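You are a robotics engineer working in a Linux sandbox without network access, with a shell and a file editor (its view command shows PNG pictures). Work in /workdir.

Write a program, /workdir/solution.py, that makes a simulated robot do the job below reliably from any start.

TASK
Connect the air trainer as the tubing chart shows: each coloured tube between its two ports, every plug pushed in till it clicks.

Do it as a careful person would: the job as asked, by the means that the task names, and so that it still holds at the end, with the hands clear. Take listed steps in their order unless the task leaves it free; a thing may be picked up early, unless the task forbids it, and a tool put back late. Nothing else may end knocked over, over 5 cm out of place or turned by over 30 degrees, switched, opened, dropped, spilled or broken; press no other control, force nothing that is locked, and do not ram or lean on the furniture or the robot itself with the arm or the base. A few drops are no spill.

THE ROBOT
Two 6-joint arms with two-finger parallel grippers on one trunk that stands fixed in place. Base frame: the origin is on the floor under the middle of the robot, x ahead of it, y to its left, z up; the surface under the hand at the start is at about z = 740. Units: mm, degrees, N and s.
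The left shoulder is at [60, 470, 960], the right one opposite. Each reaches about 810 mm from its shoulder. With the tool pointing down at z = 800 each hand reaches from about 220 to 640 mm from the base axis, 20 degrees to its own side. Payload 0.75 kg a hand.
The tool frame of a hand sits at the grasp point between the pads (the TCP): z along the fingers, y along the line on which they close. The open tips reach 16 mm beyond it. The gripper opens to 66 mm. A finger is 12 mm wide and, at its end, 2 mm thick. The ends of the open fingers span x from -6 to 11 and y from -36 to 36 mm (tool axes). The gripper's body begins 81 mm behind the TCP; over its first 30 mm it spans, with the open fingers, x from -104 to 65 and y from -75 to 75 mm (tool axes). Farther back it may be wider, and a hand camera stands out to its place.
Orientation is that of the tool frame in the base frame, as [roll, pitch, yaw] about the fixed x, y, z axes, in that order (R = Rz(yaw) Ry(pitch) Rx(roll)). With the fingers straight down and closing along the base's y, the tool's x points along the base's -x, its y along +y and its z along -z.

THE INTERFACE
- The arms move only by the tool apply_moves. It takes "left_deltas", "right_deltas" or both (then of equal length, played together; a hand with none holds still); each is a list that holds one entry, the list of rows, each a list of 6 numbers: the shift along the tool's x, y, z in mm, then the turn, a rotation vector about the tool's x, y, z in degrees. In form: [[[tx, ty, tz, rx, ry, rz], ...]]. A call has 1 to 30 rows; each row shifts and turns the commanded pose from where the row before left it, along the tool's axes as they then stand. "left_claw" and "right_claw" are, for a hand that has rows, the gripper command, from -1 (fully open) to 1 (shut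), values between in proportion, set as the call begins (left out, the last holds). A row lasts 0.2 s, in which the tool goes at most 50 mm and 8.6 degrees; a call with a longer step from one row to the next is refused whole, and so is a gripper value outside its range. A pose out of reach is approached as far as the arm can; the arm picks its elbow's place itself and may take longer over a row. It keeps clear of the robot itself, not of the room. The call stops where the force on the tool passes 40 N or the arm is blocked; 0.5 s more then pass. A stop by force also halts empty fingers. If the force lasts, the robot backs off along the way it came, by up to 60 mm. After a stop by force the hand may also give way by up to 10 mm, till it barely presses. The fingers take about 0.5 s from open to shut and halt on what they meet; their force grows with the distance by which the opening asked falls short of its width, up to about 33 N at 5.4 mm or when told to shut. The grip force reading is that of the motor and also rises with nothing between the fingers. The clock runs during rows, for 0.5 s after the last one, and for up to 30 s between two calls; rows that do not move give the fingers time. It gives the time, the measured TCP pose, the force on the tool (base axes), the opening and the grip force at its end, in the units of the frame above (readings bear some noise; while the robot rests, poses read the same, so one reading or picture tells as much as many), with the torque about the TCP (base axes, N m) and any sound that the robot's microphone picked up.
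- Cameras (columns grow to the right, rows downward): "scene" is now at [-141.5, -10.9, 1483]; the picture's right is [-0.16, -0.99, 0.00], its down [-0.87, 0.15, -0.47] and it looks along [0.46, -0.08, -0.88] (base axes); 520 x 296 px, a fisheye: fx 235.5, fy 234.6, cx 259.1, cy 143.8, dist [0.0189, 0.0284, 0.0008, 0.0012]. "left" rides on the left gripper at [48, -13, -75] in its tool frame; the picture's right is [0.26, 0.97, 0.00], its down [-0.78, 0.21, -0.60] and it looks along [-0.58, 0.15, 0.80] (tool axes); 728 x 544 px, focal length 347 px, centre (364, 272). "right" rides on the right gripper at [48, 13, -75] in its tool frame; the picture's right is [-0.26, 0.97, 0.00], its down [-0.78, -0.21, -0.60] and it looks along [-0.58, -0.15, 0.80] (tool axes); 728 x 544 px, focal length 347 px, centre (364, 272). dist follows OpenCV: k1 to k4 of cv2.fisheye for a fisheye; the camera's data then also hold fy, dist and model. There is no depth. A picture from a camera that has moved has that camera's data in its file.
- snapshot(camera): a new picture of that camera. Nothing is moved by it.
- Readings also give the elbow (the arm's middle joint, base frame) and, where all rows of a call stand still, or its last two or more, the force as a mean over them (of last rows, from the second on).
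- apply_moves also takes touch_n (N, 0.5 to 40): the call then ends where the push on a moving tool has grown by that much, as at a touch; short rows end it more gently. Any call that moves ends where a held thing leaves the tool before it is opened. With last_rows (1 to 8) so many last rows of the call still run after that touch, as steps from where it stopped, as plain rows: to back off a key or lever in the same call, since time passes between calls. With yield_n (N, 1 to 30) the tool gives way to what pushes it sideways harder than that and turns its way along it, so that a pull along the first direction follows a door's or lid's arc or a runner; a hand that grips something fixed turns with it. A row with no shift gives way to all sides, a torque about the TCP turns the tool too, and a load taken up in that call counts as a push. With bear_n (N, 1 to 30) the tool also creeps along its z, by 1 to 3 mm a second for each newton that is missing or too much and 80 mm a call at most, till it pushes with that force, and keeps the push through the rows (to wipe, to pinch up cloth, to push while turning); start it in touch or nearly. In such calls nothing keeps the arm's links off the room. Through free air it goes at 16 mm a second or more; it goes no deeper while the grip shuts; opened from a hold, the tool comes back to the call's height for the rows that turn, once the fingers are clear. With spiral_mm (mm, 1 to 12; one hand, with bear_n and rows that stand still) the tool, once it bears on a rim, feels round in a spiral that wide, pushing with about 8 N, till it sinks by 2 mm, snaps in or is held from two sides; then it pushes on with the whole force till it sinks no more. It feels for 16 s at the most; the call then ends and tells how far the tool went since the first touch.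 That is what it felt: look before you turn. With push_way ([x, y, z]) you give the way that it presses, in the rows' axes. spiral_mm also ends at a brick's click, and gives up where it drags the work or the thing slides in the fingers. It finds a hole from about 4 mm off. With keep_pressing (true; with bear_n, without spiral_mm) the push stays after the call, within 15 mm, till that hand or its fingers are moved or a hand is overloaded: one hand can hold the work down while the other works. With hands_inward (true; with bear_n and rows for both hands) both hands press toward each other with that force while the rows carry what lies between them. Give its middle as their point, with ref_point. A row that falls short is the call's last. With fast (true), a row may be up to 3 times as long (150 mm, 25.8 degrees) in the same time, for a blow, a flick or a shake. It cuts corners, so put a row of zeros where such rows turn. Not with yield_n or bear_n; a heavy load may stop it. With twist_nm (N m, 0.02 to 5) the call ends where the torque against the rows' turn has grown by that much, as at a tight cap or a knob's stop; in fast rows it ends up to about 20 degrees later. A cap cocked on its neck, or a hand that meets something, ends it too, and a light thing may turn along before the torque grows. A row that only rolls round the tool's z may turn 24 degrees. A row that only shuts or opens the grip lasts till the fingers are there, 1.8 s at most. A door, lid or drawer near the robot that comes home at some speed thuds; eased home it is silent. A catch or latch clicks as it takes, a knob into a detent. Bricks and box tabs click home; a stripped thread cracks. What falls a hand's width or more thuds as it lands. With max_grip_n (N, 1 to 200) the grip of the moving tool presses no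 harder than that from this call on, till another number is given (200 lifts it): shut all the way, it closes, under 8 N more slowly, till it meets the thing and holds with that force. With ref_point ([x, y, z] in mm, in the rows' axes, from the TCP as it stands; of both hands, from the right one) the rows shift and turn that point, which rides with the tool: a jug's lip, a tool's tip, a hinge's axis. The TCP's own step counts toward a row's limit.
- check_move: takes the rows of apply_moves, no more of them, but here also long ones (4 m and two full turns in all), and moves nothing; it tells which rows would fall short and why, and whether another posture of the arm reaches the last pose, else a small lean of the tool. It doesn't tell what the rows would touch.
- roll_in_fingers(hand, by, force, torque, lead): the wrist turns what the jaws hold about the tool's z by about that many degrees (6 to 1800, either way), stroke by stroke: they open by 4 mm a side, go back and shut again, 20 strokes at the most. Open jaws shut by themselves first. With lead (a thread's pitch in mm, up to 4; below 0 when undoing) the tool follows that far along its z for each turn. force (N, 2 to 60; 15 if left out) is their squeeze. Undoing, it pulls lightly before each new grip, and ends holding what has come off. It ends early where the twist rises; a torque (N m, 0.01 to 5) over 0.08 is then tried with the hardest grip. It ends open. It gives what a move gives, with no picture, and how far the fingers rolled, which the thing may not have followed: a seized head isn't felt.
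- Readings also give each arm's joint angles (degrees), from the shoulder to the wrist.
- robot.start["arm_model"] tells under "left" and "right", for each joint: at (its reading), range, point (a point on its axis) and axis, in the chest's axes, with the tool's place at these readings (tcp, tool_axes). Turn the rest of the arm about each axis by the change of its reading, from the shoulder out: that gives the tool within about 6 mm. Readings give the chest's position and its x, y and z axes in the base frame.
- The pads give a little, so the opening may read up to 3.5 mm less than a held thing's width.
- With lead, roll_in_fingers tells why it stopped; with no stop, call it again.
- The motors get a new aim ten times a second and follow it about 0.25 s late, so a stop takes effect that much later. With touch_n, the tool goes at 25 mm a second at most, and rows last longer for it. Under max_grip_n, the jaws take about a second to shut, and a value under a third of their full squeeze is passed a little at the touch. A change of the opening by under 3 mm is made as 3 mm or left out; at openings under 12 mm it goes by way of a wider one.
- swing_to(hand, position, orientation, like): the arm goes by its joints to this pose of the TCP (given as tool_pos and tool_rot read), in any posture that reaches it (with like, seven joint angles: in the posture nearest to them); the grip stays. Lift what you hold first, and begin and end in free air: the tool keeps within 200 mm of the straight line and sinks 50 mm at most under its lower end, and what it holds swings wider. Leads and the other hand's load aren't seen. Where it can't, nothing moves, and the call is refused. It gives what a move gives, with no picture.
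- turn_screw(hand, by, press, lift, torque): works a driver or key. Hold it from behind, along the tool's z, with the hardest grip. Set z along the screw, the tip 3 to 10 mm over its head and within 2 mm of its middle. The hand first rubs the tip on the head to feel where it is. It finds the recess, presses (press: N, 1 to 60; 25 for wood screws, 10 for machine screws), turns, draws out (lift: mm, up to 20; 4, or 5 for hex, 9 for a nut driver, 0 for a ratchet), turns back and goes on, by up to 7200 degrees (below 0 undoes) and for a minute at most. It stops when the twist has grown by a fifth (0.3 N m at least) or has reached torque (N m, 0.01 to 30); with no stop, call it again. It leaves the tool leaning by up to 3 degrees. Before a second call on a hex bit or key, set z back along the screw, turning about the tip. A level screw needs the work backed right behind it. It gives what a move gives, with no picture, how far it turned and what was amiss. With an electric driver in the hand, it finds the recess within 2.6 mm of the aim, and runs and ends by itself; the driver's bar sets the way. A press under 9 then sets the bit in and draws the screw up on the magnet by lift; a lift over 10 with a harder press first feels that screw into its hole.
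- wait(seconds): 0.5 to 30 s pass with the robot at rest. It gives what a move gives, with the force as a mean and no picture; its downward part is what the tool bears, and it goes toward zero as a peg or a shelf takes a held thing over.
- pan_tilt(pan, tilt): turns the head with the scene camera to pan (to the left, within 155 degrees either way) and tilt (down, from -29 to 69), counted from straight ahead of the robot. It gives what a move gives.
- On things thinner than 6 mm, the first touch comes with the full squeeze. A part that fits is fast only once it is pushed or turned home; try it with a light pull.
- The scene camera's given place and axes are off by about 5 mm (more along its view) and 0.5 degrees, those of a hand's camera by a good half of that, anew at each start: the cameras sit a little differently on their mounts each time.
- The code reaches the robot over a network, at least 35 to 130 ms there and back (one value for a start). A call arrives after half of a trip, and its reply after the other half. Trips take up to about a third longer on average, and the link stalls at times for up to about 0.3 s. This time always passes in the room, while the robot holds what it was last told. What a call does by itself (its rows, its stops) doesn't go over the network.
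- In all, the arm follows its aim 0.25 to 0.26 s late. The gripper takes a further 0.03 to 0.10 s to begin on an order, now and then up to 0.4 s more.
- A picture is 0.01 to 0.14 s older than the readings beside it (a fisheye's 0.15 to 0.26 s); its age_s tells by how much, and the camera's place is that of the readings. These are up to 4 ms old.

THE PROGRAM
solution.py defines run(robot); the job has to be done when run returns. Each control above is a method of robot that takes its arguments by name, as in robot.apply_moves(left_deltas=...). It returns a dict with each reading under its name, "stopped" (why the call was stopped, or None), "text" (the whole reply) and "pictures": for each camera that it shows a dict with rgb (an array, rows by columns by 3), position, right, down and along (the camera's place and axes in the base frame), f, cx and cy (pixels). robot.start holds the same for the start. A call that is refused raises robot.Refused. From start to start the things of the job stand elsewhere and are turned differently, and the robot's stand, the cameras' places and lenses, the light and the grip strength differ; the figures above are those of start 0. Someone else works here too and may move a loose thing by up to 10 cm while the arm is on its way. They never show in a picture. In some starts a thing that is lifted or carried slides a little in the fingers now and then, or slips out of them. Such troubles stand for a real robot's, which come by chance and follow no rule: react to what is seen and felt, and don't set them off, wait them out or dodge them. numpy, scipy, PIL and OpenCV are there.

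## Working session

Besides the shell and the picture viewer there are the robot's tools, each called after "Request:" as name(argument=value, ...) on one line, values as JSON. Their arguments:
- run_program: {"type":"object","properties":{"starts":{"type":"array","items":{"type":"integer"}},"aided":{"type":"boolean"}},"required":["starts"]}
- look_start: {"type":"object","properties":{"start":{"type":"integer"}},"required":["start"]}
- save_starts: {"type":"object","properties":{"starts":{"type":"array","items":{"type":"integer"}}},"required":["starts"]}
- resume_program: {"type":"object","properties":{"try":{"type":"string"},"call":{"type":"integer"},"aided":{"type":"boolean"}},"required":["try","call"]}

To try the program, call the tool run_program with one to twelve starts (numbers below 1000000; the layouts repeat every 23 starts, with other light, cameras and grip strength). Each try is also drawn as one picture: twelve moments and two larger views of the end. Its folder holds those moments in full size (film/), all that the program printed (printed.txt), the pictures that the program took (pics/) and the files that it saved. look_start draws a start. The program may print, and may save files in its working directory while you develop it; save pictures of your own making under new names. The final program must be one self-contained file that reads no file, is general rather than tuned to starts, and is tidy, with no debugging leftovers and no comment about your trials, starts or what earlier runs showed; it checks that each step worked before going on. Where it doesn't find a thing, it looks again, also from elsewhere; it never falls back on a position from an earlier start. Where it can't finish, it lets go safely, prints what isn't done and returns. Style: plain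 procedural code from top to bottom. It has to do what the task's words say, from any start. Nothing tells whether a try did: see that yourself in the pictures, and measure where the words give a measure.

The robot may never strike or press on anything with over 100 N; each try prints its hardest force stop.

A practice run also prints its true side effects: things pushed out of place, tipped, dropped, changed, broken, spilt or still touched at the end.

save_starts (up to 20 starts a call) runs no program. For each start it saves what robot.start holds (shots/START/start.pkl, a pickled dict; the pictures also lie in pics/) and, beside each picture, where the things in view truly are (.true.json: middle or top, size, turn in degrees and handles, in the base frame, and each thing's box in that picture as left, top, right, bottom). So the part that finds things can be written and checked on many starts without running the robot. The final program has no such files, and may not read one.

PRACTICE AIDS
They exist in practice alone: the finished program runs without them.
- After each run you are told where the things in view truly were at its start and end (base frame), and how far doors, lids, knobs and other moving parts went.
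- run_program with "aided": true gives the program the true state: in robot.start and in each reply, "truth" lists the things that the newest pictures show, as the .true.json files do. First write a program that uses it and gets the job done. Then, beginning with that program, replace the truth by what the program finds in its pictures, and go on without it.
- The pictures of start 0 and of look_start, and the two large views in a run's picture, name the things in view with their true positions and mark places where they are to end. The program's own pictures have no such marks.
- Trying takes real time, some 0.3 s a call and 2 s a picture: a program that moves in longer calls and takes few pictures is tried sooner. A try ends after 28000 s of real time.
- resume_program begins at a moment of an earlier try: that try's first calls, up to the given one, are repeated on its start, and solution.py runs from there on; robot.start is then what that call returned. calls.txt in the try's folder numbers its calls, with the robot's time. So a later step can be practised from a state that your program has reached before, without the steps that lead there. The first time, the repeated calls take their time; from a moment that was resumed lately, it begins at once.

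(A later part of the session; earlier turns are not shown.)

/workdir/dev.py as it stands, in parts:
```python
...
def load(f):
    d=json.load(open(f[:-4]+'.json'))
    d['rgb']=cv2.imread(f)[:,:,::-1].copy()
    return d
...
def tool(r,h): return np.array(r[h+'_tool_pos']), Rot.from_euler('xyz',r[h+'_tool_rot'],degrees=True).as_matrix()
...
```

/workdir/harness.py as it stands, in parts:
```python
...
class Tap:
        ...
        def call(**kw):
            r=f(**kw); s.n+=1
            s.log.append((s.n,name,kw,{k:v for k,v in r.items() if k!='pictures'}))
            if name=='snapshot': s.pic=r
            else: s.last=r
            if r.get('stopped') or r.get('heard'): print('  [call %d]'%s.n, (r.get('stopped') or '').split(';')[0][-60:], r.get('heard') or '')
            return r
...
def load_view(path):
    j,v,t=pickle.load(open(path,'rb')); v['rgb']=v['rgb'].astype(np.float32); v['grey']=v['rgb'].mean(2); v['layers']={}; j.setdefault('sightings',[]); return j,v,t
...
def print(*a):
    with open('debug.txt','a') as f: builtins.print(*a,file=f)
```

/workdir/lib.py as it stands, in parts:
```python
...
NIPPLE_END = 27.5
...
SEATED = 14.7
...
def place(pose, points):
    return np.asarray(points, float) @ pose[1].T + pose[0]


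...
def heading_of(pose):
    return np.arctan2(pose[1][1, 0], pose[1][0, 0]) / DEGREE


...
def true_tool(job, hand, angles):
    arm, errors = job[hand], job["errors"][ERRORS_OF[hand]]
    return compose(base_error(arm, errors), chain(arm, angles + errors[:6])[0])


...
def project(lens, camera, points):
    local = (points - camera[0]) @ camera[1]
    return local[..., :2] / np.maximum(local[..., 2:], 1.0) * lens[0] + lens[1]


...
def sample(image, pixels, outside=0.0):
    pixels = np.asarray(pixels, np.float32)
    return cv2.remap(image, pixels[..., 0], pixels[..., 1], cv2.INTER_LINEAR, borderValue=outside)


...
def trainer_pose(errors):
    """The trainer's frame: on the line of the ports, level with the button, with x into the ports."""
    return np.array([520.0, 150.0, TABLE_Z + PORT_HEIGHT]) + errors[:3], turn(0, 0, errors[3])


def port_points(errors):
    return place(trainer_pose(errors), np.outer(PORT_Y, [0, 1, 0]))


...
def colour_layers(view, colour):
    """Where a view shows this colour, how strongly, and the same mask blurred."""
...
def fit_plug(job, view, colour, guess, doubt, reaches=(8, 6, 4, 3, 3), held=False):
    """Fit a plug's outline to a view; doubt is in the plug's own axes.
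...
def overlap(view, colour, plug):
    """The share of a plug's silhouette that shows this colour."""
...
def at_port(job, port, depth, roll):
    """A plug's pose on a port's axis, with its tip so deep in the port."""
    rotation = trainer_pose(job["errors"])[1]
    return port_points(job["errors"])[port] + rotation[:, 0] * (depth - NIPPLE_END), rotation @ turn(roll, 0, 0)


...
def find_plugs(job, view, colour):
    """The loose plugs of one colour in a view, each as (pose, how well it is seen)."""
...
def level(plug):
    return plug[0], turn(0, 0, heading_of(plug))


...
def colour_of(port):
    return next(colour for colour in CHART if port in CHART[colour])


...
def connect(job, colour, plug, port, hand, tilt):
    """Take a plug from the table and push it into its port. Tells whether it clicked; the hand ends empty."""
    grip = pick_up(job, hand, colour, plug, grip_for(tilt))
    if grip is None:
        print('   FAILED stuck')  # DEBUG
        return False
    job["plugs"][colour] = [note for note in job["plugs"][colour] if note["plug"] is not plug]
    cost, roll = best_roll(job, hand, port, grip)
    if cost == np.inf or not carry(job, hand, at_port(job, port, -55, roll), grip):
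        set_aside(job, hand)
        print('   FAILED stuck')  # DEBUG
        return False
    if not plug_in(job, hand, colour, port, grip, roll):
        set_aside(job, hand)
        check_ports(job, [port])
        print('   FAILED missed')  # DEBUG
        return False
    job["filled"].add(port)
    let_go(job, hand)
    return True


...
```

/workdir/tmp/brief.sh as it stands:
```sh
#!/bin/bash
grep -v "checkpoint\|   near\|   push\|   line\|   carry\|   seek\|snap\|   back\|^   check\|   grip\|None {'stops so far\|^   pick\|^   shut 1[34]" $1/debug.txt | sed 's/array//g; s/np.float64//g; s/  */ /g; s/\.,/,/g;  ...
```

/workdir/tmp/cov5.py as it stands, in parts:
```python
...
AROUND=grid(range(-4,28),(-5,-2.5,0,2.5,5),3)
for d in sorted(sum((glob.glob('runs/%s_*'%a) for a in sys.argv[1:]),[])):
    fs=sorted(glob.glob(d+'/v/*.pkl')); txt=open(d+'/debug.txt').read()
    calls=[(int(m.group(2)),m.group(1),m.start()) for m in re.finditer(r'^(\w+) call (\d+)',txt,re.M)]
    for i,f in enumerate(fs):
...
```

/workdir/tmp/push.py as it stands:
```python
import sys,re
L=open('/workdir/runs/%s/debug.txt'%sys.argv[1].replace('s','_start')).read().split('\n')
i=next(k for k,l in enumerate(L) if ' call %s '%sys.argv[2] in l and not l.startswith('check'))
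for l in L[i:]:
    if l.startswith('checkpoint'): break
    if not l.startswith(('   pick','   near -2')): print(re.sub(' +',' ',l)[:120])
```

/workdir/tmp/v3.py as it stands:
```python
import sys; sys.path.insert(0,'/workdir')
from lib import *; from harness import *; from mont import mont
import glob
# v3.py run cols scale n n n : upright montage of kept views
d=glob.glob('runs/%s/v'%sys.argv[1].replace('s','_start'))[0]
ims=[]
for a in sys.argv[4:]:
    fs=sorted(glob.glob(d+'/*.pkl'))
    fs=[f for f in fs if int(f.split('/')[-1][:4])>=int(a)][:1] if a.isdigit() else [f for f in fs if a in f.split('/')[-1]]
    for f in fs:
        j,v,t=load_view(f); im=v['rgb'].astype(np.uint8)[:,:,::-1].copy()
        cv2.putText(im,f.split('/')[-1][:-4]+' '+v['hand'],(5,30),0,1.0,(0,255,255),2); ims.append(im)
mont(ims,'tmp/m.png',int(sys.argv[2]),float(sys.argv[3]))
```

View /workdir/tmp/m.png

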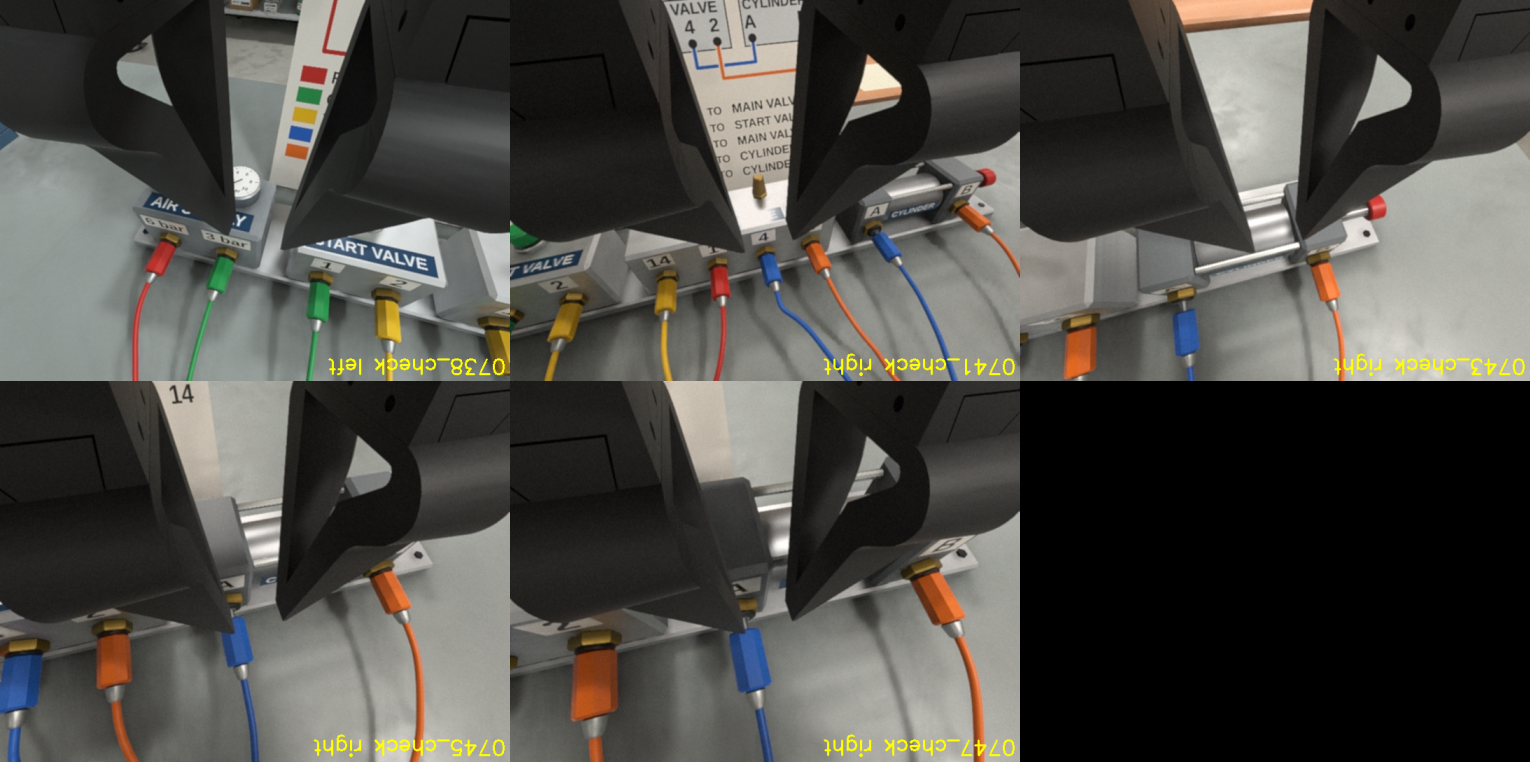

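```bash
cd /workdir && cat > tmp/dep2.py <<'E'
import sys; sys.path.insert(0,'/workdir')
import builtins
from lib import *; from harness import *
P=builtins.print
for n in ('0741','0743','0745','0747'):
    j,v,t=load_view('runs/041_start56/v/%s_check.pkl'%n)
    for port in (7,8):
        o=[]
        for depth in (SEATED,11,7,3):
            plug,match,visible=fit_plug(j,v,colour_of(port),at_port(j,port,depth,0),(5,1,1,15,2,2),(6,4,3,3))
            tip=(place(plug,[NIPPLE_END,0,0])-port_points(j["errors"])[port])@trainer_pose(j["errors"])[1]
            o.append('%.1f m%.2f v%.2f o%.2f'%(tip[0],match,visible,overlap(v,colour_of(port),plug)))
        P(n,port,' | '.join(o))
E
python3 tmp/dep2.py; python3 tmp/v3.py 041s56 4 0.55 407 409 415 421 445 448 450 462 495 497 514 516 518 535 603 624; ls runs/041_start56/v | head -62 | tail -22 | tr '\n' ' '
```

```text
0741 7 14.8 m0.88 v0.87 o0.92 | 14.8 m0.82 v0.87 o0.93 | 9.2 m0.62 v0.86 o0.74 | 5.5 m0.52 v0.86 o0.66
0741 8 9.2 m0.72 v0.90 o0.94 | 8.6 m1.00 v0.88 o0.92 | 8.6 m1.00 v0.88 o0.92 | 6.2 m0.69 v0.88 o0.85
0743 7 15.2 m0.83 v0.90 o1.00 | 15.2 m0.82 v0.90 o1.00 | 7.0 m0.61 v0.65 o0.68 | 3.0 m0.56 v0.58 o0.52
0743 8 13.8 m0.50 v1.00 o0.83 | 9.0 m1.00 v1.00 o1.00 | 9.0 m1.00 v1.00 o1.00 | 6.7 m0.56 v1.00 o0.91
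0745 7 15.1 m1.00 v0.86 o0.99 | 13.2 m0.64 v0.85 o0.92 | 7.0 m0.46 v0.85 o0.69 | 2.9 m0.36 v0.86 o0.59
0745 8 11.4 m0.73 v0.65 o0.79 | 8.7 m1.00 v0.70 o0.87 | 8.7 m1.00 v0.68 o0.87 | 3.0 m0.68 v0.76 o0.74
0747 7 15.4 m0.99 v0.86 o0.99 | 11.9 m0.49 v1.00 o0.86 | 9.6 m0.43 v1.00 o0.76 | 4.0 m0.31 v1.00 o0.60
0747 8 14.8 m0.70 v0.72 o0.80 | 9.1 m1.00 v0.92 o0.99 | 9.0 m1.00 v0.92 o0.99 | 4.2 m0.50 v1.00 o0.79
0318_line.pkl 0320_line.pkl 0340_find.pkl 0342_pick.pkl 0349_held.pkl 0354_line.pkl 0356_line.pkl 0372_find.pkl 0374_trace.pkl 0380_pinch.pkl 0382_pinch.pkl 0407_find.pkl 0409_pick.pkl 0416_held.pkl 0423_line.pkl 0425_line.pkl 0450_find.pkl 0452_find.pkl 0454_find.pkl 0457_find.pkl 0459_find.pkl 0462_find.pkl 
```

View /workdir/tmp/m.png

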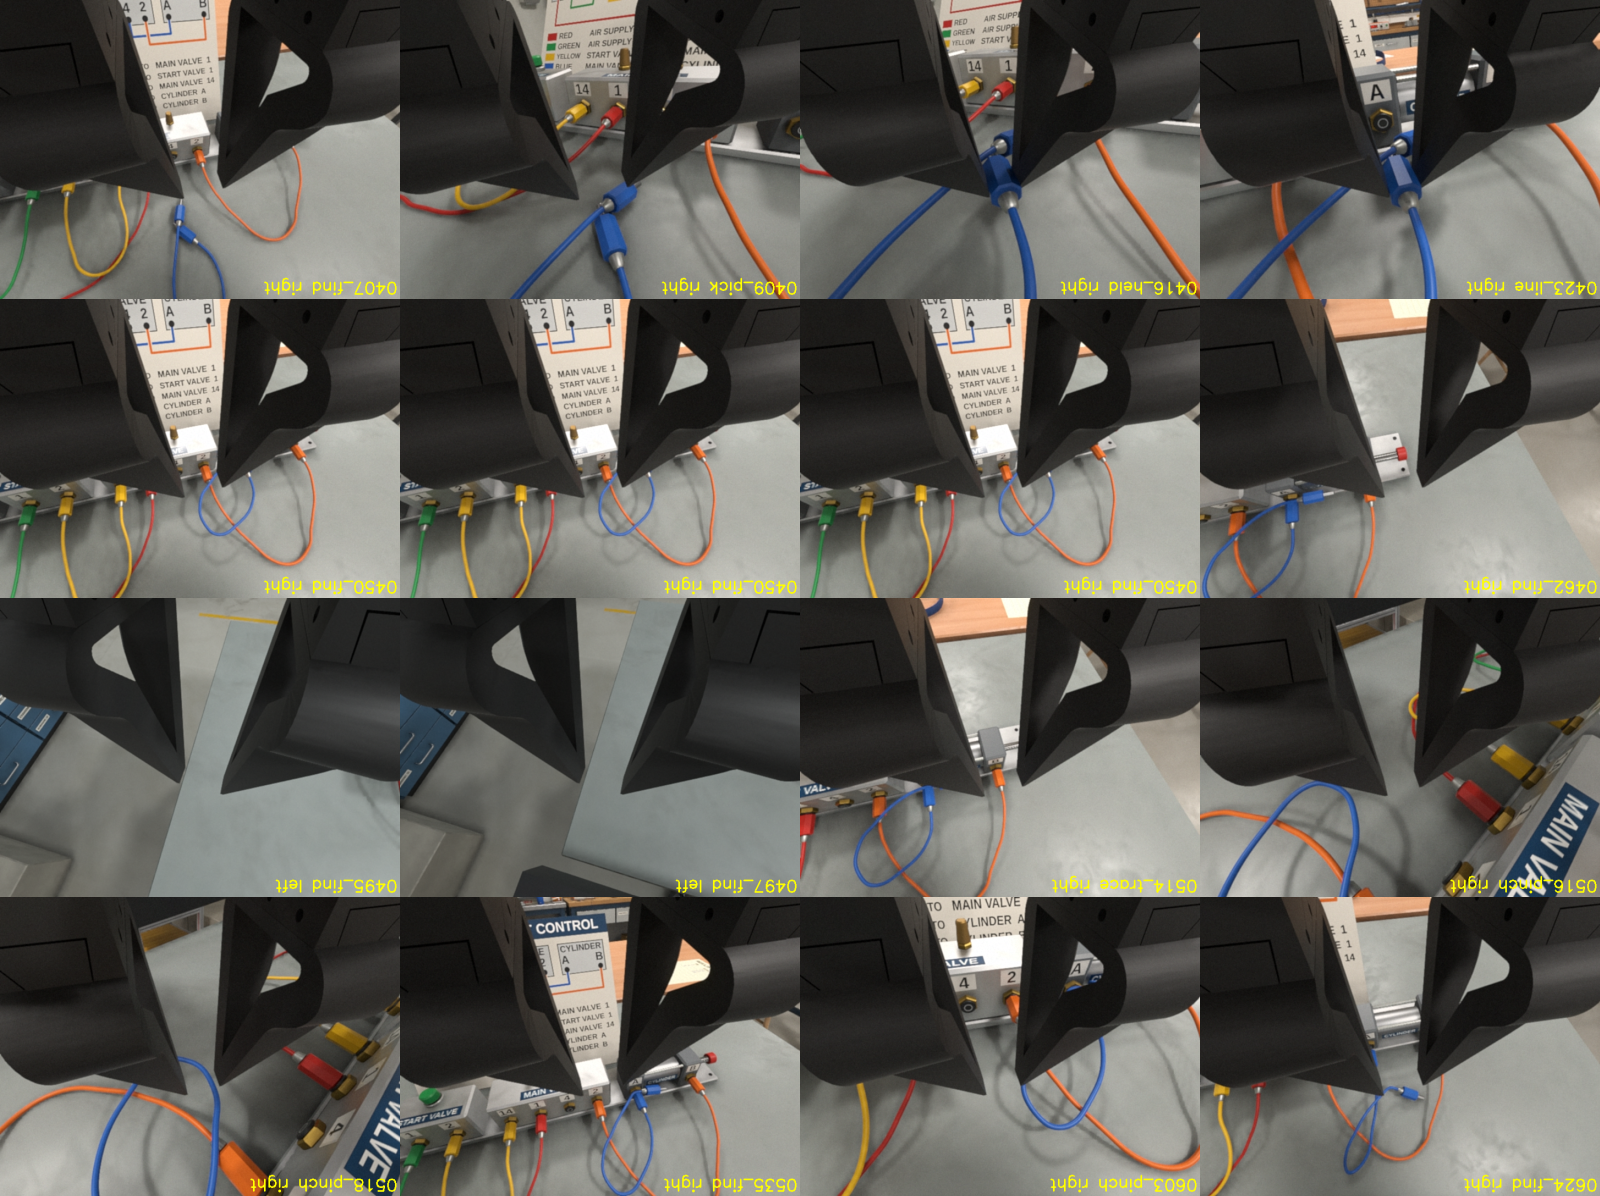

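```bash
cd /workdir && cat > tmp/cov6.py <<'E'
import sys; sys.path.insert(0,'/workdir')
import builtins
from lib import *; from harness import *
import glob,re
P=builtins.print
out=[]
def grid(xs,ys,z): return np.array([(x,y,z) for x in xs for y in ys],float)
NIP=grid(range(17,28),(-1.5,0,1.5),2)
SIDES=[grid(range(-6,28,2),s*np.arange(11,18,2),0) for s in (1,-1)]
def own(v,c,pts): return (sample(colour_layers(v,c)[0],project(v['lens'],v['camera'],pts)[None])>0.5).mean()
for d in sorted(sum((glob.glob('runs/%s_*'%a) for a in sys.argv[1:]),[])):
    fs=sorted(glob.glob(d+'/v/*.pkl')); txt=open(d+'/debug.txt').read()
    calls=[(int(m.group(2)),m.group(1),m.start()) for m in re.finditer(r'^(\w+) call (\d+)',txt,re.M)]
    for i,f in enumerate(fs):
        if not f.endswith('_pick.pkl') or fs[i+1].endswith('_pick.pkl'): continue
        k=int(f.split('/')[-1][:4]); idx=[n for n,(m,c,_) in enumerate(calls) if m<k][-1]; colour=calls[idx][1]
        seg=txt[calls[idx][2]:calls[idx+1][2] if idx+1<len(calls) else None]
        res='missed' if 'FAILED missed' in seg else 'stuck' if 'FAILED stuck' in seg else 'in'
        j,v,t=load_view(f); tool=true_tool(j,v['hand'],v['angles'])
        seen=[p for p,_ in find_plugs(j,v,colour)]
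        if not seen: continue
        plug=level(min(seen,key=lambda p:np.linalg.norm((p[0]-tool[0])[:2])))
        feats=[own(v,colour,place(plug,NIP)),max(own(v,colour,place(plug,p)) for p in SIDES)]
        out.append((d[5:].replace('_start','s'),k,colour,res,feats))
P(len(out), {r:sum(o[3]==r for o in out) for r in ('in','missed','stuck')})
P('nipple side')
for o in out:
    if max(o[4])>0.1: P(*o[:4],' '.join('%.2f'%x for x in o[4]))
E
python3 tmp/cov6.py 031 033 037 041; cat > tmp/q1.py <<'E'
import sys; sys.path.insert(0,'/workdir')
import builtins,glob
from lib import *; from harness import *
P=builtins.print
for f in sorted(glob.glob('runs/041_start56/v/0[45]*_find.pkl')):
    j,v,t=load_view(f)
    r=find_plugs(j,v,'blue')
    if r: P(f[-13:-9],[(p[0].round(),round(heading_of(p)),round(q,2)) for p,q in r])
E
python3 tmp/q1.py
```

```text
512 {'in': 476, 'missed': 21, 'stuck': 15}
nipple side
031s0 564 blue stuck 0.00 0.59
031s13 230 red in 0.15 0.00
031s15 284 yellow in 0.03 0.15
031s15 483 blue in 0.73 0.18
031s16 287 yellow in 0.00 0.16
031s19 388 blue in 0.06 0.19
031s22 339 yellow in 0.00 0.59
033s26 217 red in 0.15 0.00
033s32 418 blue in 0.12 0.00
033s33 336 yellow in 0.18 0.00
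037s40 297 yellow in 0.00 0.19
037s43 289 yellow in 0.03 0.25
037s43 420 blue in 0.06 0.62
037s45 400 blue in 0.00 0.18
037s50 485 blue in 0.09 0.84
041s46 409 blue in 0.03 0.31
041s49 359 yellow in 0.15 0.00
041s49 462 blue missed 0.00 0.18
041s51 305 yellow in 0.00 0.81
041s53 382 blue in 0.09 0.16
041s55 406 blue in 1.00 0.28
041s56 409 blue in 0.64 0.29
041s56 699 blue in 0.12 0.00
041s57 391 yellow in 0.06 0.41
0407 [(array([432., -79., 748.]), -17, np.float64(1.11)), (array([399., -83., 748.]), 39, np.float64(0.75))]
0491 [(array([536., 881., 746.]), -5, np.float64(0.21))]
0497 [(array([222., 885., 746.]), 174, np.float64(0.14)), (array([236., 886., 744.]), -178, np.float64(0.2))]
0584 [(array([537., 879., 746.]), -6, np.float64(0.21)), (array([559., 879., 745.]), -174, np.float64(0.75))]
```

```bash
cd /workdir && for c in 109 460 516 606 652 729 786; do python3 tmp/push.py 041s49 $c; done
```

```text
orange call 109 [(array([ 506., -244., 750.]), 14, 7), (array([ 521., -309., 753.]), 13, 9)] [(False, np.float64(0.7), 7
 shut 13.9 miss [-1.6 0. -0.1 -0.2 0.4 0.2]
 grip [ 3.6 -0.3 -2.6 0.7 -0.6 0.5]
 line -38 True grip change [-0.1 0.1 0.1 0.6 -1.6 0.4] tip [-37.6 -0.8 -4.7]
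 line -24 True grip change [ 0.2 -0.1 -0.3 0. -0.4 -0.3] tip [-23.2 -2.5 -5.2]
 near 2.5 [ 2.3 -0.9 -0.3] [-5.3 -3.7 0.5]
 seek 2.0 [ 3. -0. 0.6] [-6.7 0.5 -2.6]
 push 10.0 [0. 0.] [ 3. -0.1 0.5] [-15.4 -3.1 -3.1] [-0. 0. 0.1] 0
 push 11.0 [0. 0.] [3.2 0. 0.5] [-12.8 -1. -2.5] [-0.1 0. 0.2] 0
 push 11.0 [1.5 0. ] [ 5.5 -0.2 2.3] [-13.7 -3.1 -4.1] [ 0.4 -0.7 0. ] 0
 push 11.0 [1.5 0. ] [ 6.1 -0.1 2.1] [-17.8 -4.3 -1.7] [-0.1 -0.1 -0.3] 0
 push 15.0 [1.5 0. ] [ 6.6 -0.2 2.1] [-26. -5.5 0.5] [-0.1 0.1 -0. ] 0
 push 19.0 [1.5 0. ] [ 6.8 -0.4 1.9] [-31. -6. 0.9] [-0. 0.2 -0.1] 0
 push 22.0 [3. 0.] [ 8.5 -0.2 1.7] [-33.3 -7.3 0.9] [-0.2 -0.7 -0.1] 0
 push 22.0 [3. 0.] [10.5 -0.3 1.9] [-34.9 -6.9 2. ] [ 0. -0.7 -0. ] 0
 push 22.0 [3. 0.] [15.6 -0.2 1.9] [-32.2 -6.5 0. ] [ 0. -0.6 0. ] 0
 push 22.0 [3. 0.] [23.6 -0.3 2.9] [-28.6 -4.2 -1. ] [ 0.5 -1.1 0.1] 0
 back 0 [23.3 0.4 2.2] [3.2 2.4 2.3]
 back 3 [22.2 -0. 1.3] [6.4 2.3 2.2]
 back 5 [13. 6.3 -3.6] [ 3.2 1.3 -0.9]
 back 7 [ -5.4 9.3 -13.4] [ 6.2 3.9 -2.3]
 check [7] {7: 0.0}
 FAILED missed
blue call 460 [(array([ 357., -197., 749.]), 26, 6), (array([ 392., -242., 749.]), -67, 8)] [(False, np.float64(1.7), 6,
 shut 13.9 miss [ 0.1 0.1 0.1 -0. -0. -0.1]
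 grip [ 0.8 -1. -5.4 -2.2 0.6 -0.1]
 check [6] {5: 14.4, 6: 0.0, 7: 15.1}
 FAILED missed
blue call 516 [(array([ 355., -218., 755.]), -44, 8), (array([ 489., -158., 748.]), -22, 6)] [(False, np.float64(0.0), 8
 shut 14.5 miss [-0.4 -0.6 -0.1 0. 0. -0.2]
 grip [ 1.1 -0.8 -3.1 1.1 1.7 -1.1]
 line -38 True grip change [-0.7 0.1 0.5 3.2 -0.4 -0.3] tip [-40.4 0.8 -4.4]
 line -24 True grip change [ 0.4 -0.2 -0.4 2.8 -0.2 -0.3] tip [-24.7 -0.6 -4.5]
 near 2.5 [ 1.9 -0.4 0.1] [-5. -3.2 0.9]
 seek 2.0 [ 4.9 -1.2 1.6] [-6.4 0. -4. ]
 push 10.0 [0. 0.] [ 5.5 -1. 2.4] [-13.4 -1.7 -4. ] [ 0.1 -0.3 0. ] 0
 push 11.0 [0. 0.] [ 5.5 -1.1 2.5] [-15.5 -2.7 -3.6] [ 0. -0.1 0. ] 0
 push 11.0 [1.5 0. ] [ 6. -1. 2.1] [-16.9 -4.1 -2.1] [ 0. -0.1 0.1] 0
 push 11.0 [-1.5 0. ] [10.4 -0.2 2.4] [-9.2 1.5 -0.6] [-0.1 0.2 -0.1] 0
 push 15.0 [-1.5 0. ] [10.8 -0.4 2.4] [-18.3 -1.8 -1.1] [-0.1 0.1 -0.1] 0
 push 19.0 [-1.5 0. ] [11.7 -0.7 2.5] [-24. -1.3 -0.4] [ 0.1 -0.1 0. ] 0
 push 22.0 [-1.5 0. ] [12.1 -0.8 2.4] [-27.2 -1.8 0. ] [ 0.1 -0.1 0.2] 0
 push 22.0 [0. 0.] [13.3 -0.6 2.1] [-32.2 -4.8 -1.8] [ 0.1 -0.6 0.2] 0
 push 22.0 [0. 0.] [13.8 -0.9 2. ] [-31.3 -4.7 -1.7] [ 0.2 -0.4 0.3] 0
 push 22.0 [1.5 0. ] [15.3 -0.6 1.6] [-30.5 -3.7 -2.2] [ 0.3 -0.5 0.1] 0
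 push 22.0 [1.5 0. ] [18.4 -0.6 2.1] [-29. -3. -2.9] [ 0.4 -0.4 -0.1] 0
 push 22.0 [1.5 0. ] [23.5 -0.3 3.3] [-26.7 -2.5 -3. ] [ 0.3 -0.5 0.2] 0
 back 0 [23.3 0.3 3.7] [2.7 2.3 3.2]
 back 3 [23.2 0.4 3.8] [5.5 1.5 2.8]
 back 5 [22.4 0.3 3.6] [7.1 1.4 3.5]
 back 7 [21.4 0.4 3.2] [8.3 2.2 4. ]
 back 9 [19.7 0.4 2.6] [12.9 3.2 1.8]
 back 12 [ 5.9 4.4 -4.4] [ 2.5 -0.6 -0.5]
 back 15 [-24.6 13.7 -19.8] [ 5.7 3.7 -1.6]
 check [8] {8: 0.0, 7: 15.0}
 FAILED missed
blue call 606 [(array([ 479., -249., 752.]), -4, 8)] [(False, np.float64(1.0), 8, 'right', 13)]
 shut 14.8 miss [ 0.7 0.8 0.8 0.1 -0.2 -0.1]
 grip [ 1.6 -0.8 -4.8 -2.4 -3.1 1.7]
 line -38 True grip change [-0.3 -0.1 0.6 -2.6 1.3 -0.5] tip [-38.9 0.1 -5. ]
 line -24 True grip change [-1.1 0. 1.4 -5.3 3. -0.6] tip [-25.7 0. -4.3]
 near 2.5 [ 2. -0. -0.8] [-5.6 -2.5 1.6]
 seek 2.0 [ 4.7 -0.1 0.7] [-4.5 1.3 -3.3]
 push 10.0 [0. 0.] [ 5.7 -0.1 1.6] [-15.3 -2.1 -2.6] [ 0.2 -0.5 0. ] 0
 push 11.0 [0. 0.] [ 6.9 -0.3 1.9] [-17.1 -2.5 -2.9] [ 0.2 -0.4 0.1] 0
 push 15.0 [0. 0.] [ 8.3 -0.2 2.8] [-25.6 -3. 0.2] [-0.1 -0.2 0.2] 0
 push 19.0 [0. 0.] [ 9.1 -0.3 2.5] [-27.9 -3.6 -0.8] [ 0.1 -0.1 -0.1] 0
 push 22.0 [0. 0.] [12.5 -0.4 2.2] [-28.5 -3.3 -2.1] [-0.1 -0.5 0.1] 0
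 push 22.0 [0. 0.] [18.8 -0.6 3. ] [-27.7 -2.6 -2.5] [ 0.1 -1. -0.2] 0
 push 22.0 [0. 0.] [23. -0.4 3.2] [-36.6 -5.9 4.1] [ 0. -0.6 0.1] 0
 back 0 [22.6 0.1 3.1] [2.5 1.3 2.5]
 back 3 [21.3 0.1 2.8] [4.4 0. 3. ]
 back 5 [20.1 -0. 2.6] [5.9 0.8 2.7]
 back 7 [18.7 0.2 2.3] [11. 1.5 1.7]
 back 9 [ 3.8 7.1 -4.5] [ 2.1 1.7 -0.1]
 back 12 [-23.7 12.3 -18.1] [ 6.4 3.2 -3.4]
 check [8] {8: 0.0, 7: 14.7}
 FAILED missed
blue call 652 [(array([ 478., -251., 754.]), -9, 8)] [(False, np.float64(1.2), 8, 'right', 28)]
 shut 14.8 miss [ 0.4 0.9 1.1 0. -0.1 0.1]
 grip [ 2.7 -0.8 -4. -3. 0.7 1.2]
 line -38 True grip change [-0.1 -0.1 -0.1 -3.1 -0. -0.4] tip [-38.8 0.1 -4.6]
 line -24 True grip change [-0.6 0.1 0.5 -3.6 0. 0.4] tip [-25.2 -0.4 -4.9]
 near 2.5 [ 2. 0.3 -0.5] [-4.2 -1.9 1. ]
 seek 2.0 [4.7 0.7 1.5] [-5.2 -0.6 -3.8]
 push 10.0 [0. 0.] [5.3 0.5 2.1] [-11.8 -1. -1.8] [ 0.1 -0.2 0.2] 0
 push 11.0 [0. 0.] [5.6 0.6 2.5] [-16.4 -3.5 -1.9] [ 0.2 -0.2 0.1] 0
 push 11.0 [1.5 0. ] [5.7 0.4 2.2] [-16.8 -2.5 -2.7] [ 0. -0. -0.2] 0
 push 11.0 [-1.5 0. ] [7.4 1. 2.2] [-11.9 -0.3 -0.5] [-0.3 0.4 -0.6] 0
 push 15.0 [-1.5 0. ] [8.8 1.3 2.4] [-18.4 -0.4 -0.2] [ 0. 0. -0.3] 0
 push 19.0 [-1.5 0. ] [11.7 0.4 3.2] [-19.5 -0.2 -2.6] [ 0.2 -0.4 0.3] 0
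 push 22.0 [-1.5 0. ] [12.2 0.3 3.2] [-27. -3.7 -1.5] [ 0.1 -0.2 0.5] 0
 push 22.0 [0. 0.] [14.4 0.1 2.7] [-27.2 -2.7 -0.7] [ 0.1 -0.4 0.3] 0
 push 22.0 [0. 0.] [18.8 -0.1 3.2] [-26. -3.1 -2. ] [ 0.5 -0.5 0.1] 0
 push 22.0 [0. 0.] [24. -0.1 4. ] [-24.7 -2. -1.4] [ 0.4 -0.4 -0.2] 0
 back 0 [24.4 0.3 3.5] [2.1 0.7 2.4]
 back 3 [24.3 0.5 3.5] [5. 1.1 2.6]
 back 5 [24.2 0.5 3.4] [6.8 0.5 2.6]
 back 7 [23.1 0.6 3. ] [6.6 0.9 2. ]
 back 9 [22.7 0.5 2.9] [12. 0.9 2.9]
 back 12 [22. 0.5 2.4] [13.9 1.1 2.2]
 back 15 [-2.3 19.6 -8.5] [0.1 2.4 0.5]
 check [8] {8: 0.0, 7: 14.6}
 FAILED missed
blue call 729 [(array([ 480., -217., 751.]), -9, 8)] [(False, np.float64(3.0), 8, 'right', 21)]
 shut 14.2 miss [-0.3 0.2 0.9 -0. 0.2 0.2]
 grip [ 1.6 -1. -1.8 -2.3 1.9 -0.2]
 line -38 True grip change [-0. -0. -0.1 -1.6 -1.9 -0.2] tip [-39.5 0.5 -4.6]
 line -24 True grip change [-0.1 -0. 0. -0.4 0. -0.3] tip [-25.6 0.3 -5.9]
 near 2.5 [ 2. 0.1 -0.8] [-5.1 -2.9 1.7]
 seek 2.0 [ 5.4 -0.4 0.6] [-5.4 -0.7 -2.8]
 push 10.0 [0. 0.] [ 7.2 -0.5 1.1] [-12.2 -2.2 -4.1] [ 0.4 -0.4 -0.2] 0
 push 14.0 [0. 0.] [ 8.5 -0.8 1.2] [-18.4 -1.9 -3. ] [ 0.2 -0.1 -0.1] 0
 push 18.0 [0. 0.] [ 8.8 -0.5 1.1] [-27.4 -3.4 -2.3] [0.1 0.1 0. ] 0
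 push 22.0 [1.5 0. ] [ 9.5 -0.7 0.9] [-34.2 -4.6 0.1] [-0.1 -0.5 -0.1] 0
 push 22.0 [1.5 0. ] [ 9.7 -0.5 0.7] [-35.4 -6.6 0.1] [-0.1 -0.2 0. ] 0
 push 22.0 [3. 0.] [10. -0.2 -0.1] [-35. -5.6 -0.8] [ 0. -0.2 0.1] 0
 push 22.0 [0. 0.] [19.2 -0.9 2.3] [-17.6 3.3 -3.3] [ 0.1 -0.3 -0.4] 0
 back 0 [19.9 -0.3 2.3] [1.7 0.3 1.3]
 back 3 [19.9 -0.2 2.3] [ 5.3 -0.1 1.2]
 back 5 [19.9 -0.1 2.3] [7.2 0.1 1. ]
 back 7 [19.8 -0.1 2.3] [10.5 0.7 1.4]
 back 9 [19.7 -0. 2.3] [14. 1.9 1. ]
 back 12 [14.4 0.2 0.6] [9.9 0.4 4.8]
 back 15 [-15.5 18.8 -13.7] [1.8 0.3 0.7]
 check [8] {8: 0.0, 7: 15.0}
 FAILED missed
blue call 786 [(array([ 486., -249., 753.]), -5, 8)] [(False, np.float64(0.0), 8, 'right', 21)]
 shut 14.8 miss [-1.4 0. 0.5 0.1 0.2 0.2]
 grip [ 2.7 -0.8 -1.7 -3.6 1.7 0.6]
 line -38 True grip change [ 0. -0.2 -0.3 -2.5 -3.1 0.1] tip [-39.9 -0.5 -3.8]
 line -24 True grip change [-0.3 -0. 0.3 -3.5 0.4 -0.4] tip [-25.3 -2.5 -6. ]
 near 2.5 [ 1.7 0.3 -1. ] [-6.5 -1.8 2. ]
 seek 2.0 [4.3 0. 0.4] [-6.1 0.4 -2.8]
 push 10.0 [0. 0.] [ 5.7 -0.2 1.9] [-15.7 -2.9 -2.1] [ 0.2 -0.3 0.4] 0
 push 11.0 [0. 0.] [ 6.4 -0.3 1.8] [-18.5 -2.7 0.2] [-0. -0.4 0.1] 0
 push 15.0 [0. 0.] [ 6.9 -0.3 1.8] [-23.9 -2.1 -0.7] [ 0.1 -0.4 -0.1] 0
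 push 19.0 [0. 0.] [ 9.4 -0.5 2.6] [-25.8 -2.5 -0.2] [ 0.2 -0.5 -0. ] 0
 push 22.0 [0. 0.] [11.4 -0.3 2.2] [-32.6 -4.6 -0.1] [ 0.2 -0.4 0.1] 0
 push 22.0 [0. 0.] [14.9 -0.2 1.9] [-30.8 -3.9 -1.4] [ 0.2 -0.6 -0. ] 0
 [call 814] snap
 push 22.0 [0. 0.] [20.3 -0.4 1.5] [-30.8 -4.3 -0.6] [ 0.3 -0.8 -0.3] 1
```

```bash
cd /workdir && cat > tmp/gs.py <<'E'
import glob,pickle,re,sys,numpy as np
rows=[]
for d in sorted(sum((glob.glob('runs/%s_*'%a) for a in sys.argv[1:]),[])):
    log=pickle.load(open(d+'/log.pkl','rb')); txt=open(d+'/debug.txt').read()
    g={h:np.median([r[h+'_gripper_force'] for _,_,_,r in log if h+'_grip_width' in r and 12<r[h+'_grip_width']<16.8 and r[h+'_gripper_force']>10] or [0]) for h in ('left','right')}
    pushes=re.findall(r'((?:   push.*\n|  \[call.*\n)+)',txt); pushes=[p for p in pushes if 'push' in p]
    ok=[p for p in pushes if 'snap' in p]
    last=[float(re.findall(r'\] \[ *(-?[\d.]+)',p.strip().split('\n')[-1])[0]) for p in ok if p.strip().split('\n')[-1].startswith('   push')]
    rows.append((max(g.values()),d[5:].replace('_start','s'),len(pushes),len(pushes)-len(ok),np.mean([p.count('push') for p in pushes]),np.median(last),max(last)))
for r in sorted(rows): print('%.0f %s n%d f%d st%.1f end %.1f max %.1f'%r,end=' | ')
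E
python3 tmp/gs.py 033 037 041; echo; tmp/brief.sh runs/041_start57 | grep -B3 -A3 "FAILED\|NOT"; tmp/brief.sh runs/041_start73 | grep -B1 "FAILED\|NOT"
```

```text
22 033s33 n10 f0 st5.7 end 14.6 max 17.5 | 23 033s27 n10 f0 st7.1 end 15.7 max 22.2 | 24 041s57 n12 f2 st5.0 end 14.7 max 19.2 | 24 041s47 n10 f0 st6.5 end 15.5 max 18.9 | 24 041s73 n12 f2 st7.6 end 15.4 max 21.1 | 25 041s51 n10 f0 st6.5 end 15.1 max 17.0 | 25 041s56 n11 f1 st6.8 end 14.7 max 24.1 | 27 037s42 n10 f0 st5.3 end 15.6 max 21.8 | 27 041s48 n10 f0 st7.2 end 15.4 max 19.2 | 28 037s35 n11 f1 st5.1 end 15.1 max 16.5 | 29 033s32 n11 f1 st4.8 end 14.6 max 17.4 | 29 041s53 n10 f0 st5.0 end 15.2 max 18.4 | 29 041s55 n10 f0 st6.0 end 15.1 max 19.3 | 31 041s52 n10 f0 st5.9 end 15.2 max 15.8 | 32 033s25 n10 f0 st5.7 end 14.6 max 15.4 | 32 033s30 n11 f1 st5.5 end 15.5 max 18.0 | 32 037s50 n10 f0 st5.1 end 15.1 max 15.5 | 32 041s49 n15 f5 st6.9 end 15.4 max 20.3 | 32 033s28 n10 f0 st5.6 end 14.8 max 16.1 | 32 037s41 n10 f0 st5.7 end 14.8 max 15.1 | 33 033s23 n10 f0 st4.6 end 15.1 max 15.4 | 33 033s24 n10 f0 st4.7 end 14.5 max 16.9 | 33 033s26 n10 f0 st6.1 end 15.2 max 17.3 | 33 033s31 n10 f0 st5.4 end 15.2 max 20.3 | 33 033s34 n11 f1 st5.0 end 14.6 max 15.3 | 33 037s36 n10 f0 st5.1 end 14.5 max 15.2 | 33 037s37 n10 f0 st5.5 end 14.4 max 16.6 | 33 037s38 n10 f0 st5.4 end 14.4 max 15.6 | 33 037s39 n10 f0 st6.7 end 15.1 max 16.1 | 33 037s43 n10 f0 st7.6 end 14.9 max 18.6 | 33 037s44 n10 f0 st5.6 end 14.4 max 15.4 | 33 037s45 n10 f0 st5.7 end 15.0 max 16.4 | 33 041s46 n10 f0 st6.0 end 14.8 max 16.9 | 33 041s54 n10 f0 st6.3 end 15.1 max 18.0 | 33 033s29 n10 f0 st5.1 end 14.7 max 15.2 | 33 037s40 n10 f0 st6.4 end 15.1 max 16.8 | 
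green call 41 [[418, 229, 745], 8, 2, [410, 297, 747], 7, 1] [False, 0.1, 2, 'left', 21]
green call 75 [[415, 296, 748], 49, 1] [False, 0.1, 1, 'left', 21]
orange call 107 [[ 467, -118, 749], 24, 9, [438, -56, 749], 24, 7] [False, 0.0, 9, 'right', 21]
 FAILED missed
orange call 157 [[ 426, -248, 752], -25, 9, [438, -62, 750], 31, 7] [False, 1.0, 9, 'right', 13]
 [call 188] stopped in row 1 right hand: the held thing left the tool 
 NOT SEATED 9 15.096508183951558
 FAILED missed
orange call 223 [[438, -64, 749], 45, 7] [False, 0.0, 7, 'right', 21]
 traced 47 plans 1 crossing 0
 shift right near 64 [ 378.9 -123.8 742.5] 44 1 cost 0.1 to [ 430.2 -139. 739.5]
--
 shut 3.0 miss [ 0.3 -0.9 1.4 -0.2 -0.1 -0. ]
blue call 499 [[405, -95, 748], -43, 6, [ 395, -128, 748], -24, 8] [False, 20.0, 8, 'right', 21]
blue call 533 [[443, -74, 746], 18, 6] [False, 0.5, 6, 'right', 21]
 FAILED stuck
blue call 547 [[425, -73, 747], 35, 6] [False, 1.7, 6, 'right', 13]
All five tubes are connected.
orange call 124 [[ 406, -155, 750], 25, 9, [377, -94, 753], 25, 7] [False, 0.9, 9, 'right', 21]
 FAILED missed
--
orange call 213 [[ 428, -244, 752], -42, 9] [False, 1.0, 9, 'right', 13]
 FAILED missed
```

```bash
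cd /workdir && for c in 107 157; do python3 tmp/push.py 041s57 $c; done; for c in 124 213; do python3 tmp/push.py 041s73 $c; done
```

```text
orange call 107 [(array([ 467., -118., 749.]), 24, 9), (array([438., -56., 749.]), 24, 7)] [(False, np.float64(0.0), 9, 
 shut 14.0 miss [ 0.1 -0.4 0.2 -0.2 0.1 -0.1]
 grip [ 1.4 -0.1 -2. 0. -0.3 1.1]
 line -38 True grip change [-0. 0. -0.1 0. -0. -0.3] tip [-39. 0.8 -4.4]
 line -24 True grip change [-0.2 0. 0. -0.4 0.1 -0.2] tip [-25.3 -0.1 -5.9]
 near 2.5 [ 1.6 -0.2 -0.7] [-4.6 -1.9 0.8]
 seek 2.0 [3.3 0.1 0.2] [-4. 0.4 -4.8]
 push 10.0 [0. 0.] [3.5 0. 0.3] [-8.9 -0.4 -5.3] [-0.1 -0.2 0.2] 0
 push 11.0 [0. 0.] [5. 0.1 1. ] [-11.4 -1.7 -4.8] [ 0.3 -0. 0.2] 0
 push 11.0 [0. 0.] [5.3 0.1 1. ] [-14.3 -2.1 -5.3] [0.3 0.1 0.2] 0
 push 11.0 [1.5 0. ] [6.2 0.2 0.8] [-15. -3.5 -2.5] [-0.2 -0.4 -0. ] 0
 push 15.0 [1.5 0. ] [8.6 0.1 1. ] [-19.2 -2.3 -3.6] [ 0.2 -0.2 0.3] 0
 push 19.0 [1.5 0. ] [9.1 0. 0.8] [-27.8 -4.8 -0.9] [ 0.2 -0. 0.1] 0
 push 22.0 [3. 0.] [9.3 0. 0.4] [-32.9 -5.6 -0.5] [-0.1 -0.5 0.2] 0
 push 22.0 [0. 0.] [17.8 -0.3 3.4] [-20.6 0.3 -2.1] [ 0.2 -0.1 -0.6] 0
 push 22.0 [0. 0.] [23.4 -0.2 4. ] [-23. -3.4 -0.4] [ 0.3 -0.7 -0.4] 0
 back 0 [23.5 0. 4.2] [ 3. 0.5 -0.4]
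 back 3 [23.5 0. 4.3] [ 6.5 1.7 -0.1]
 back 5 [21.4 0.2 3.2] [5.9 0.6 2.1]
 back 7 [10.5 5.4 -1.4] [1.7 1.1 0. ]
 back 9 [ -8.4 4.9 -13.3] [ 4.4 2.3 -3.6]
 check [9] {9: 0.0}
 FAILED missed
orange call 157 [(array([ 426., -248., 752.]), -25, 9), (array([438., -62., 750.]), 31, 7)] [(False, np.float64(1.0), 9,
 shut 14.0 miss [ 2.1 1.2 3.4 0.2 -0.3 -0. ]
 grip [-1.1 -0.1 -5.5 -1. 1.8 -0.7]
 line -38 True grip change [ 0.2 0. -0.1 -0.1 -0.6 -0.1] tip [-40.1 0.9 -5.7]
 line -24 True grip change [-0.4 0.1 0.4 -0.3 -0.2 -0.2] tip [-26.1 0.5 -5.7]
 near 2.5 [ 1.3 0.4 -0.8] [-5.9 -2.5 2. ]
 seek 2.0 [ 5.5 -0.4 0.5] [-6.4 0.8 -2.8]
 push 10.0 [0. 0.] [ 7.3 -0.4 1.5] [-10.8 -0.8 -4.3] [ 0.4 -0.6 0.4] 0
 push 14.0 [0. 0.] [ 8.4 -0.3 1.7] [-21.4 -3.8 -1. ] [ 0.1 -0.1 0.2] 0
 push 18.0 [0. 0.] [ 8.9 -0.1 1.6] [-24.2 -3.3 -2.4] [ 0.2 -0.2 0.1] 0
 push 22.0 [1.5 0. ] [18.2 -0.1 5.1] [-24.7 -2. -4.7] [ 0.4 -1.9 0.1] 0
 back 0 [18. 0.3 4.4] [1.6 0.7 2. ]
 back 3 [16.8 0.1 4.2] [ 3.4 0.2 -0.7]
 [call 188] stopped in row 1 (right hand): the held thing left the tool 
 back 5 [16.9 1.4 8.8] [0. 0.5 1.7]
 back 7 [16.5 1.3 8.3] [6.6 1.2 8.7]
 back 9 [16.1 1.2 8.4] [8.2 0.7 9.7]
 back 12 [13.5 1.7 8. ] [ 8.4 -0.3 11. ]
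 back 15 [-11.7 11.8 -6.9] [0.1 0.5 0.4]
 check [9] {9: 7.8}
 check [9] {9: 11.3}
 check [9] {9: 15.1}
 NOT SEATED 9 15.096508183951558
 shut 14.8 miss [ 0.9 0.3 0.5 0.1 -0.3 -0. ]
 push 10.0 [0. 0.] [9.9 0.2 0.6] [-13.5 -0.6 -4.2] [ 0.4 -0.2 0.1] 0
 push 14.0 [0. 0.] [11.1 0.1 1. ] [-19.9 -3.2 -2.6] [-0. -0.1 -0.1] 0
 push 18.0 [0. 0.] [13.3 0.3 1.2] [-19. -2.2 -5.3] [ 0.1 -0.4 0.2] 0
 [call 215] snap
 push 22.0 [0. 0.] [14.7 0.2 1.3] [-32.6 -5.1 -0.8] [ 0.1 -0.5 0.1] 1
 FAILED missed
orange call 124 [(array([ 406., -155., 750.]), 25, 9), (array([377., -94., 753.]), 25, 7)] [(False, np.float64(0.9), 9, 
 shut 14.1 miss [-1.3 0.4 0. -0.3 0.4 0.2]
 grip [ 2.1 0.3 -0.7 1. 0.2 1.3]
 line -38 True grip change [-0.4 0.1 0.3 0. -0.9 -0. ] tip [-40.5 2.2 -3.4]
 line -24 True grip change [-0.2 -0. 0.1 -0. 0.1 -0.3] tip [-26.8 1.3 -6.1]
 near 2.5 [ 1.8 0.1 -0.5] [-4.9 -1.8 2.6]
 seek 2.0 [4.8 0.5 0.5] [-5.2 -0.1 -2.9]
 push 10.0 [0. 0.] [5.2 0.6 0.4] [-11.9 -1.3 -4.9] [ 0.3 -0.3 0.3] 0
 push 11.0 [0. 0.] [7.3 0.6 1.1] [-12.6 -1.6 -6. ] [ 0.3 -0.2 0.3] 0
 push 15.0 [0. 0.] [8.9 0.8 1.2] [-19.8 -1.4 -6. ] [ 0. -0.3 0.3] 0
 push 19.0 [0. 0.] [9.2 1. 0.9] [-29.1 -4.5 -1.7] [0.1 0.2 0.3] 0
 push 22.0 [1.5 0. ] [9.1 1.1 0.8] [-31.7 -7.1 -2.1] [ 0.1 -0.7 0.2] 0
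 push 22.0 [-1.5 0. ] [19.5 0.7 4.9] [-21. -1.3 -3.1] [ 0.2 -0.5 -0.1] 0
 back 0 [19.2 0.3 5.2] [ 1. -0.5 -2.6]
 back 3 [19.1 0.2 5.2] [ 3.1 -0.6 -1.3]
 back 5 [19.1 0. 5.1] [ 7. 0.5 -2.1]
 back 7 [19.1 0. 5.1] [ 8.4 -0.7 2.1]
 back 9 [19. -0. 5.1] [10. 0. 1.2]
 back 12 [18.7 -0.2 5.1] [15.3 1.8 0. ]
 back 15 [-6.2 11.1 -8.7] [ 0.8 -0.2 1.6]
 check [9] {9: 0.0}
 FAILED missed
orange call 213 [(array([ 428., -244., 752.]), -42, 9)] [(False, np.float64(1.0), 9, 'right', 13)]
 shut 14.1 miss [ 1.5 4.5 4. 0.1 -0.4 0.3]
 grip [ 4.8 0.5 -3.6 0.2 5.8 0.7]
 line -38 True grip change [ 0.8 -0.1 -1.1 1.1 -4.7 0.3] tip [-39.8 2.9 -6.8]
 line -24 True grip change [-0.9 0.2 0.9 0.6 0.7 -0.6] tip [-25.5 0.8 -5.7]
 near 2.5 [ 1.5 0. -0.6] [-5.6 -2.1 1.2]
 seek 2.0 [5.5 0.3 0.6] [-3.1 0.4 -2.2]
 push 10.0 [0. 0.] [7.2 0.7 2.1] [-13. -1.1 -5.2] [ 0.4 -0.7 0.3] 0
 push 14.0 [0. 0.] [8.6 0.8 2.5] [-23.2 -3.6 -0.4] [ 0.1 -0.3 0.1] 0
 push 18.0 [0. 0.] [8.9 1.1 2.2] [-28.1 -3.7 1.7] [ 0.1 -0.2 0.5] 0
 push 22.0 [1.5 0. ] [13.9 0.7 2.6] [-27.9 -3.9 -3.5] [ 0.6 -1.3 0.2] 0
 push 22.0 [1.5 0. ] [22.4 0.6 5. ] [-24.6 -2.3 -3.3] [ 0.9 -1.9 0. ] 0
 back 0 [22.2 0.2 4.7] [ 3.8 2.3 -0.1]
 back 3 [20.2 0.1 3.8] [5.3 1.6 0.6]
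 back 5 [15.7 0.3 1.1] [7.2 2. 1.2]
 back 7 [-0.6 0.9 -8.7] [ 1.7 0.6 -1.1]
 check [9] {9: 0.0}
 FAILED missed
```

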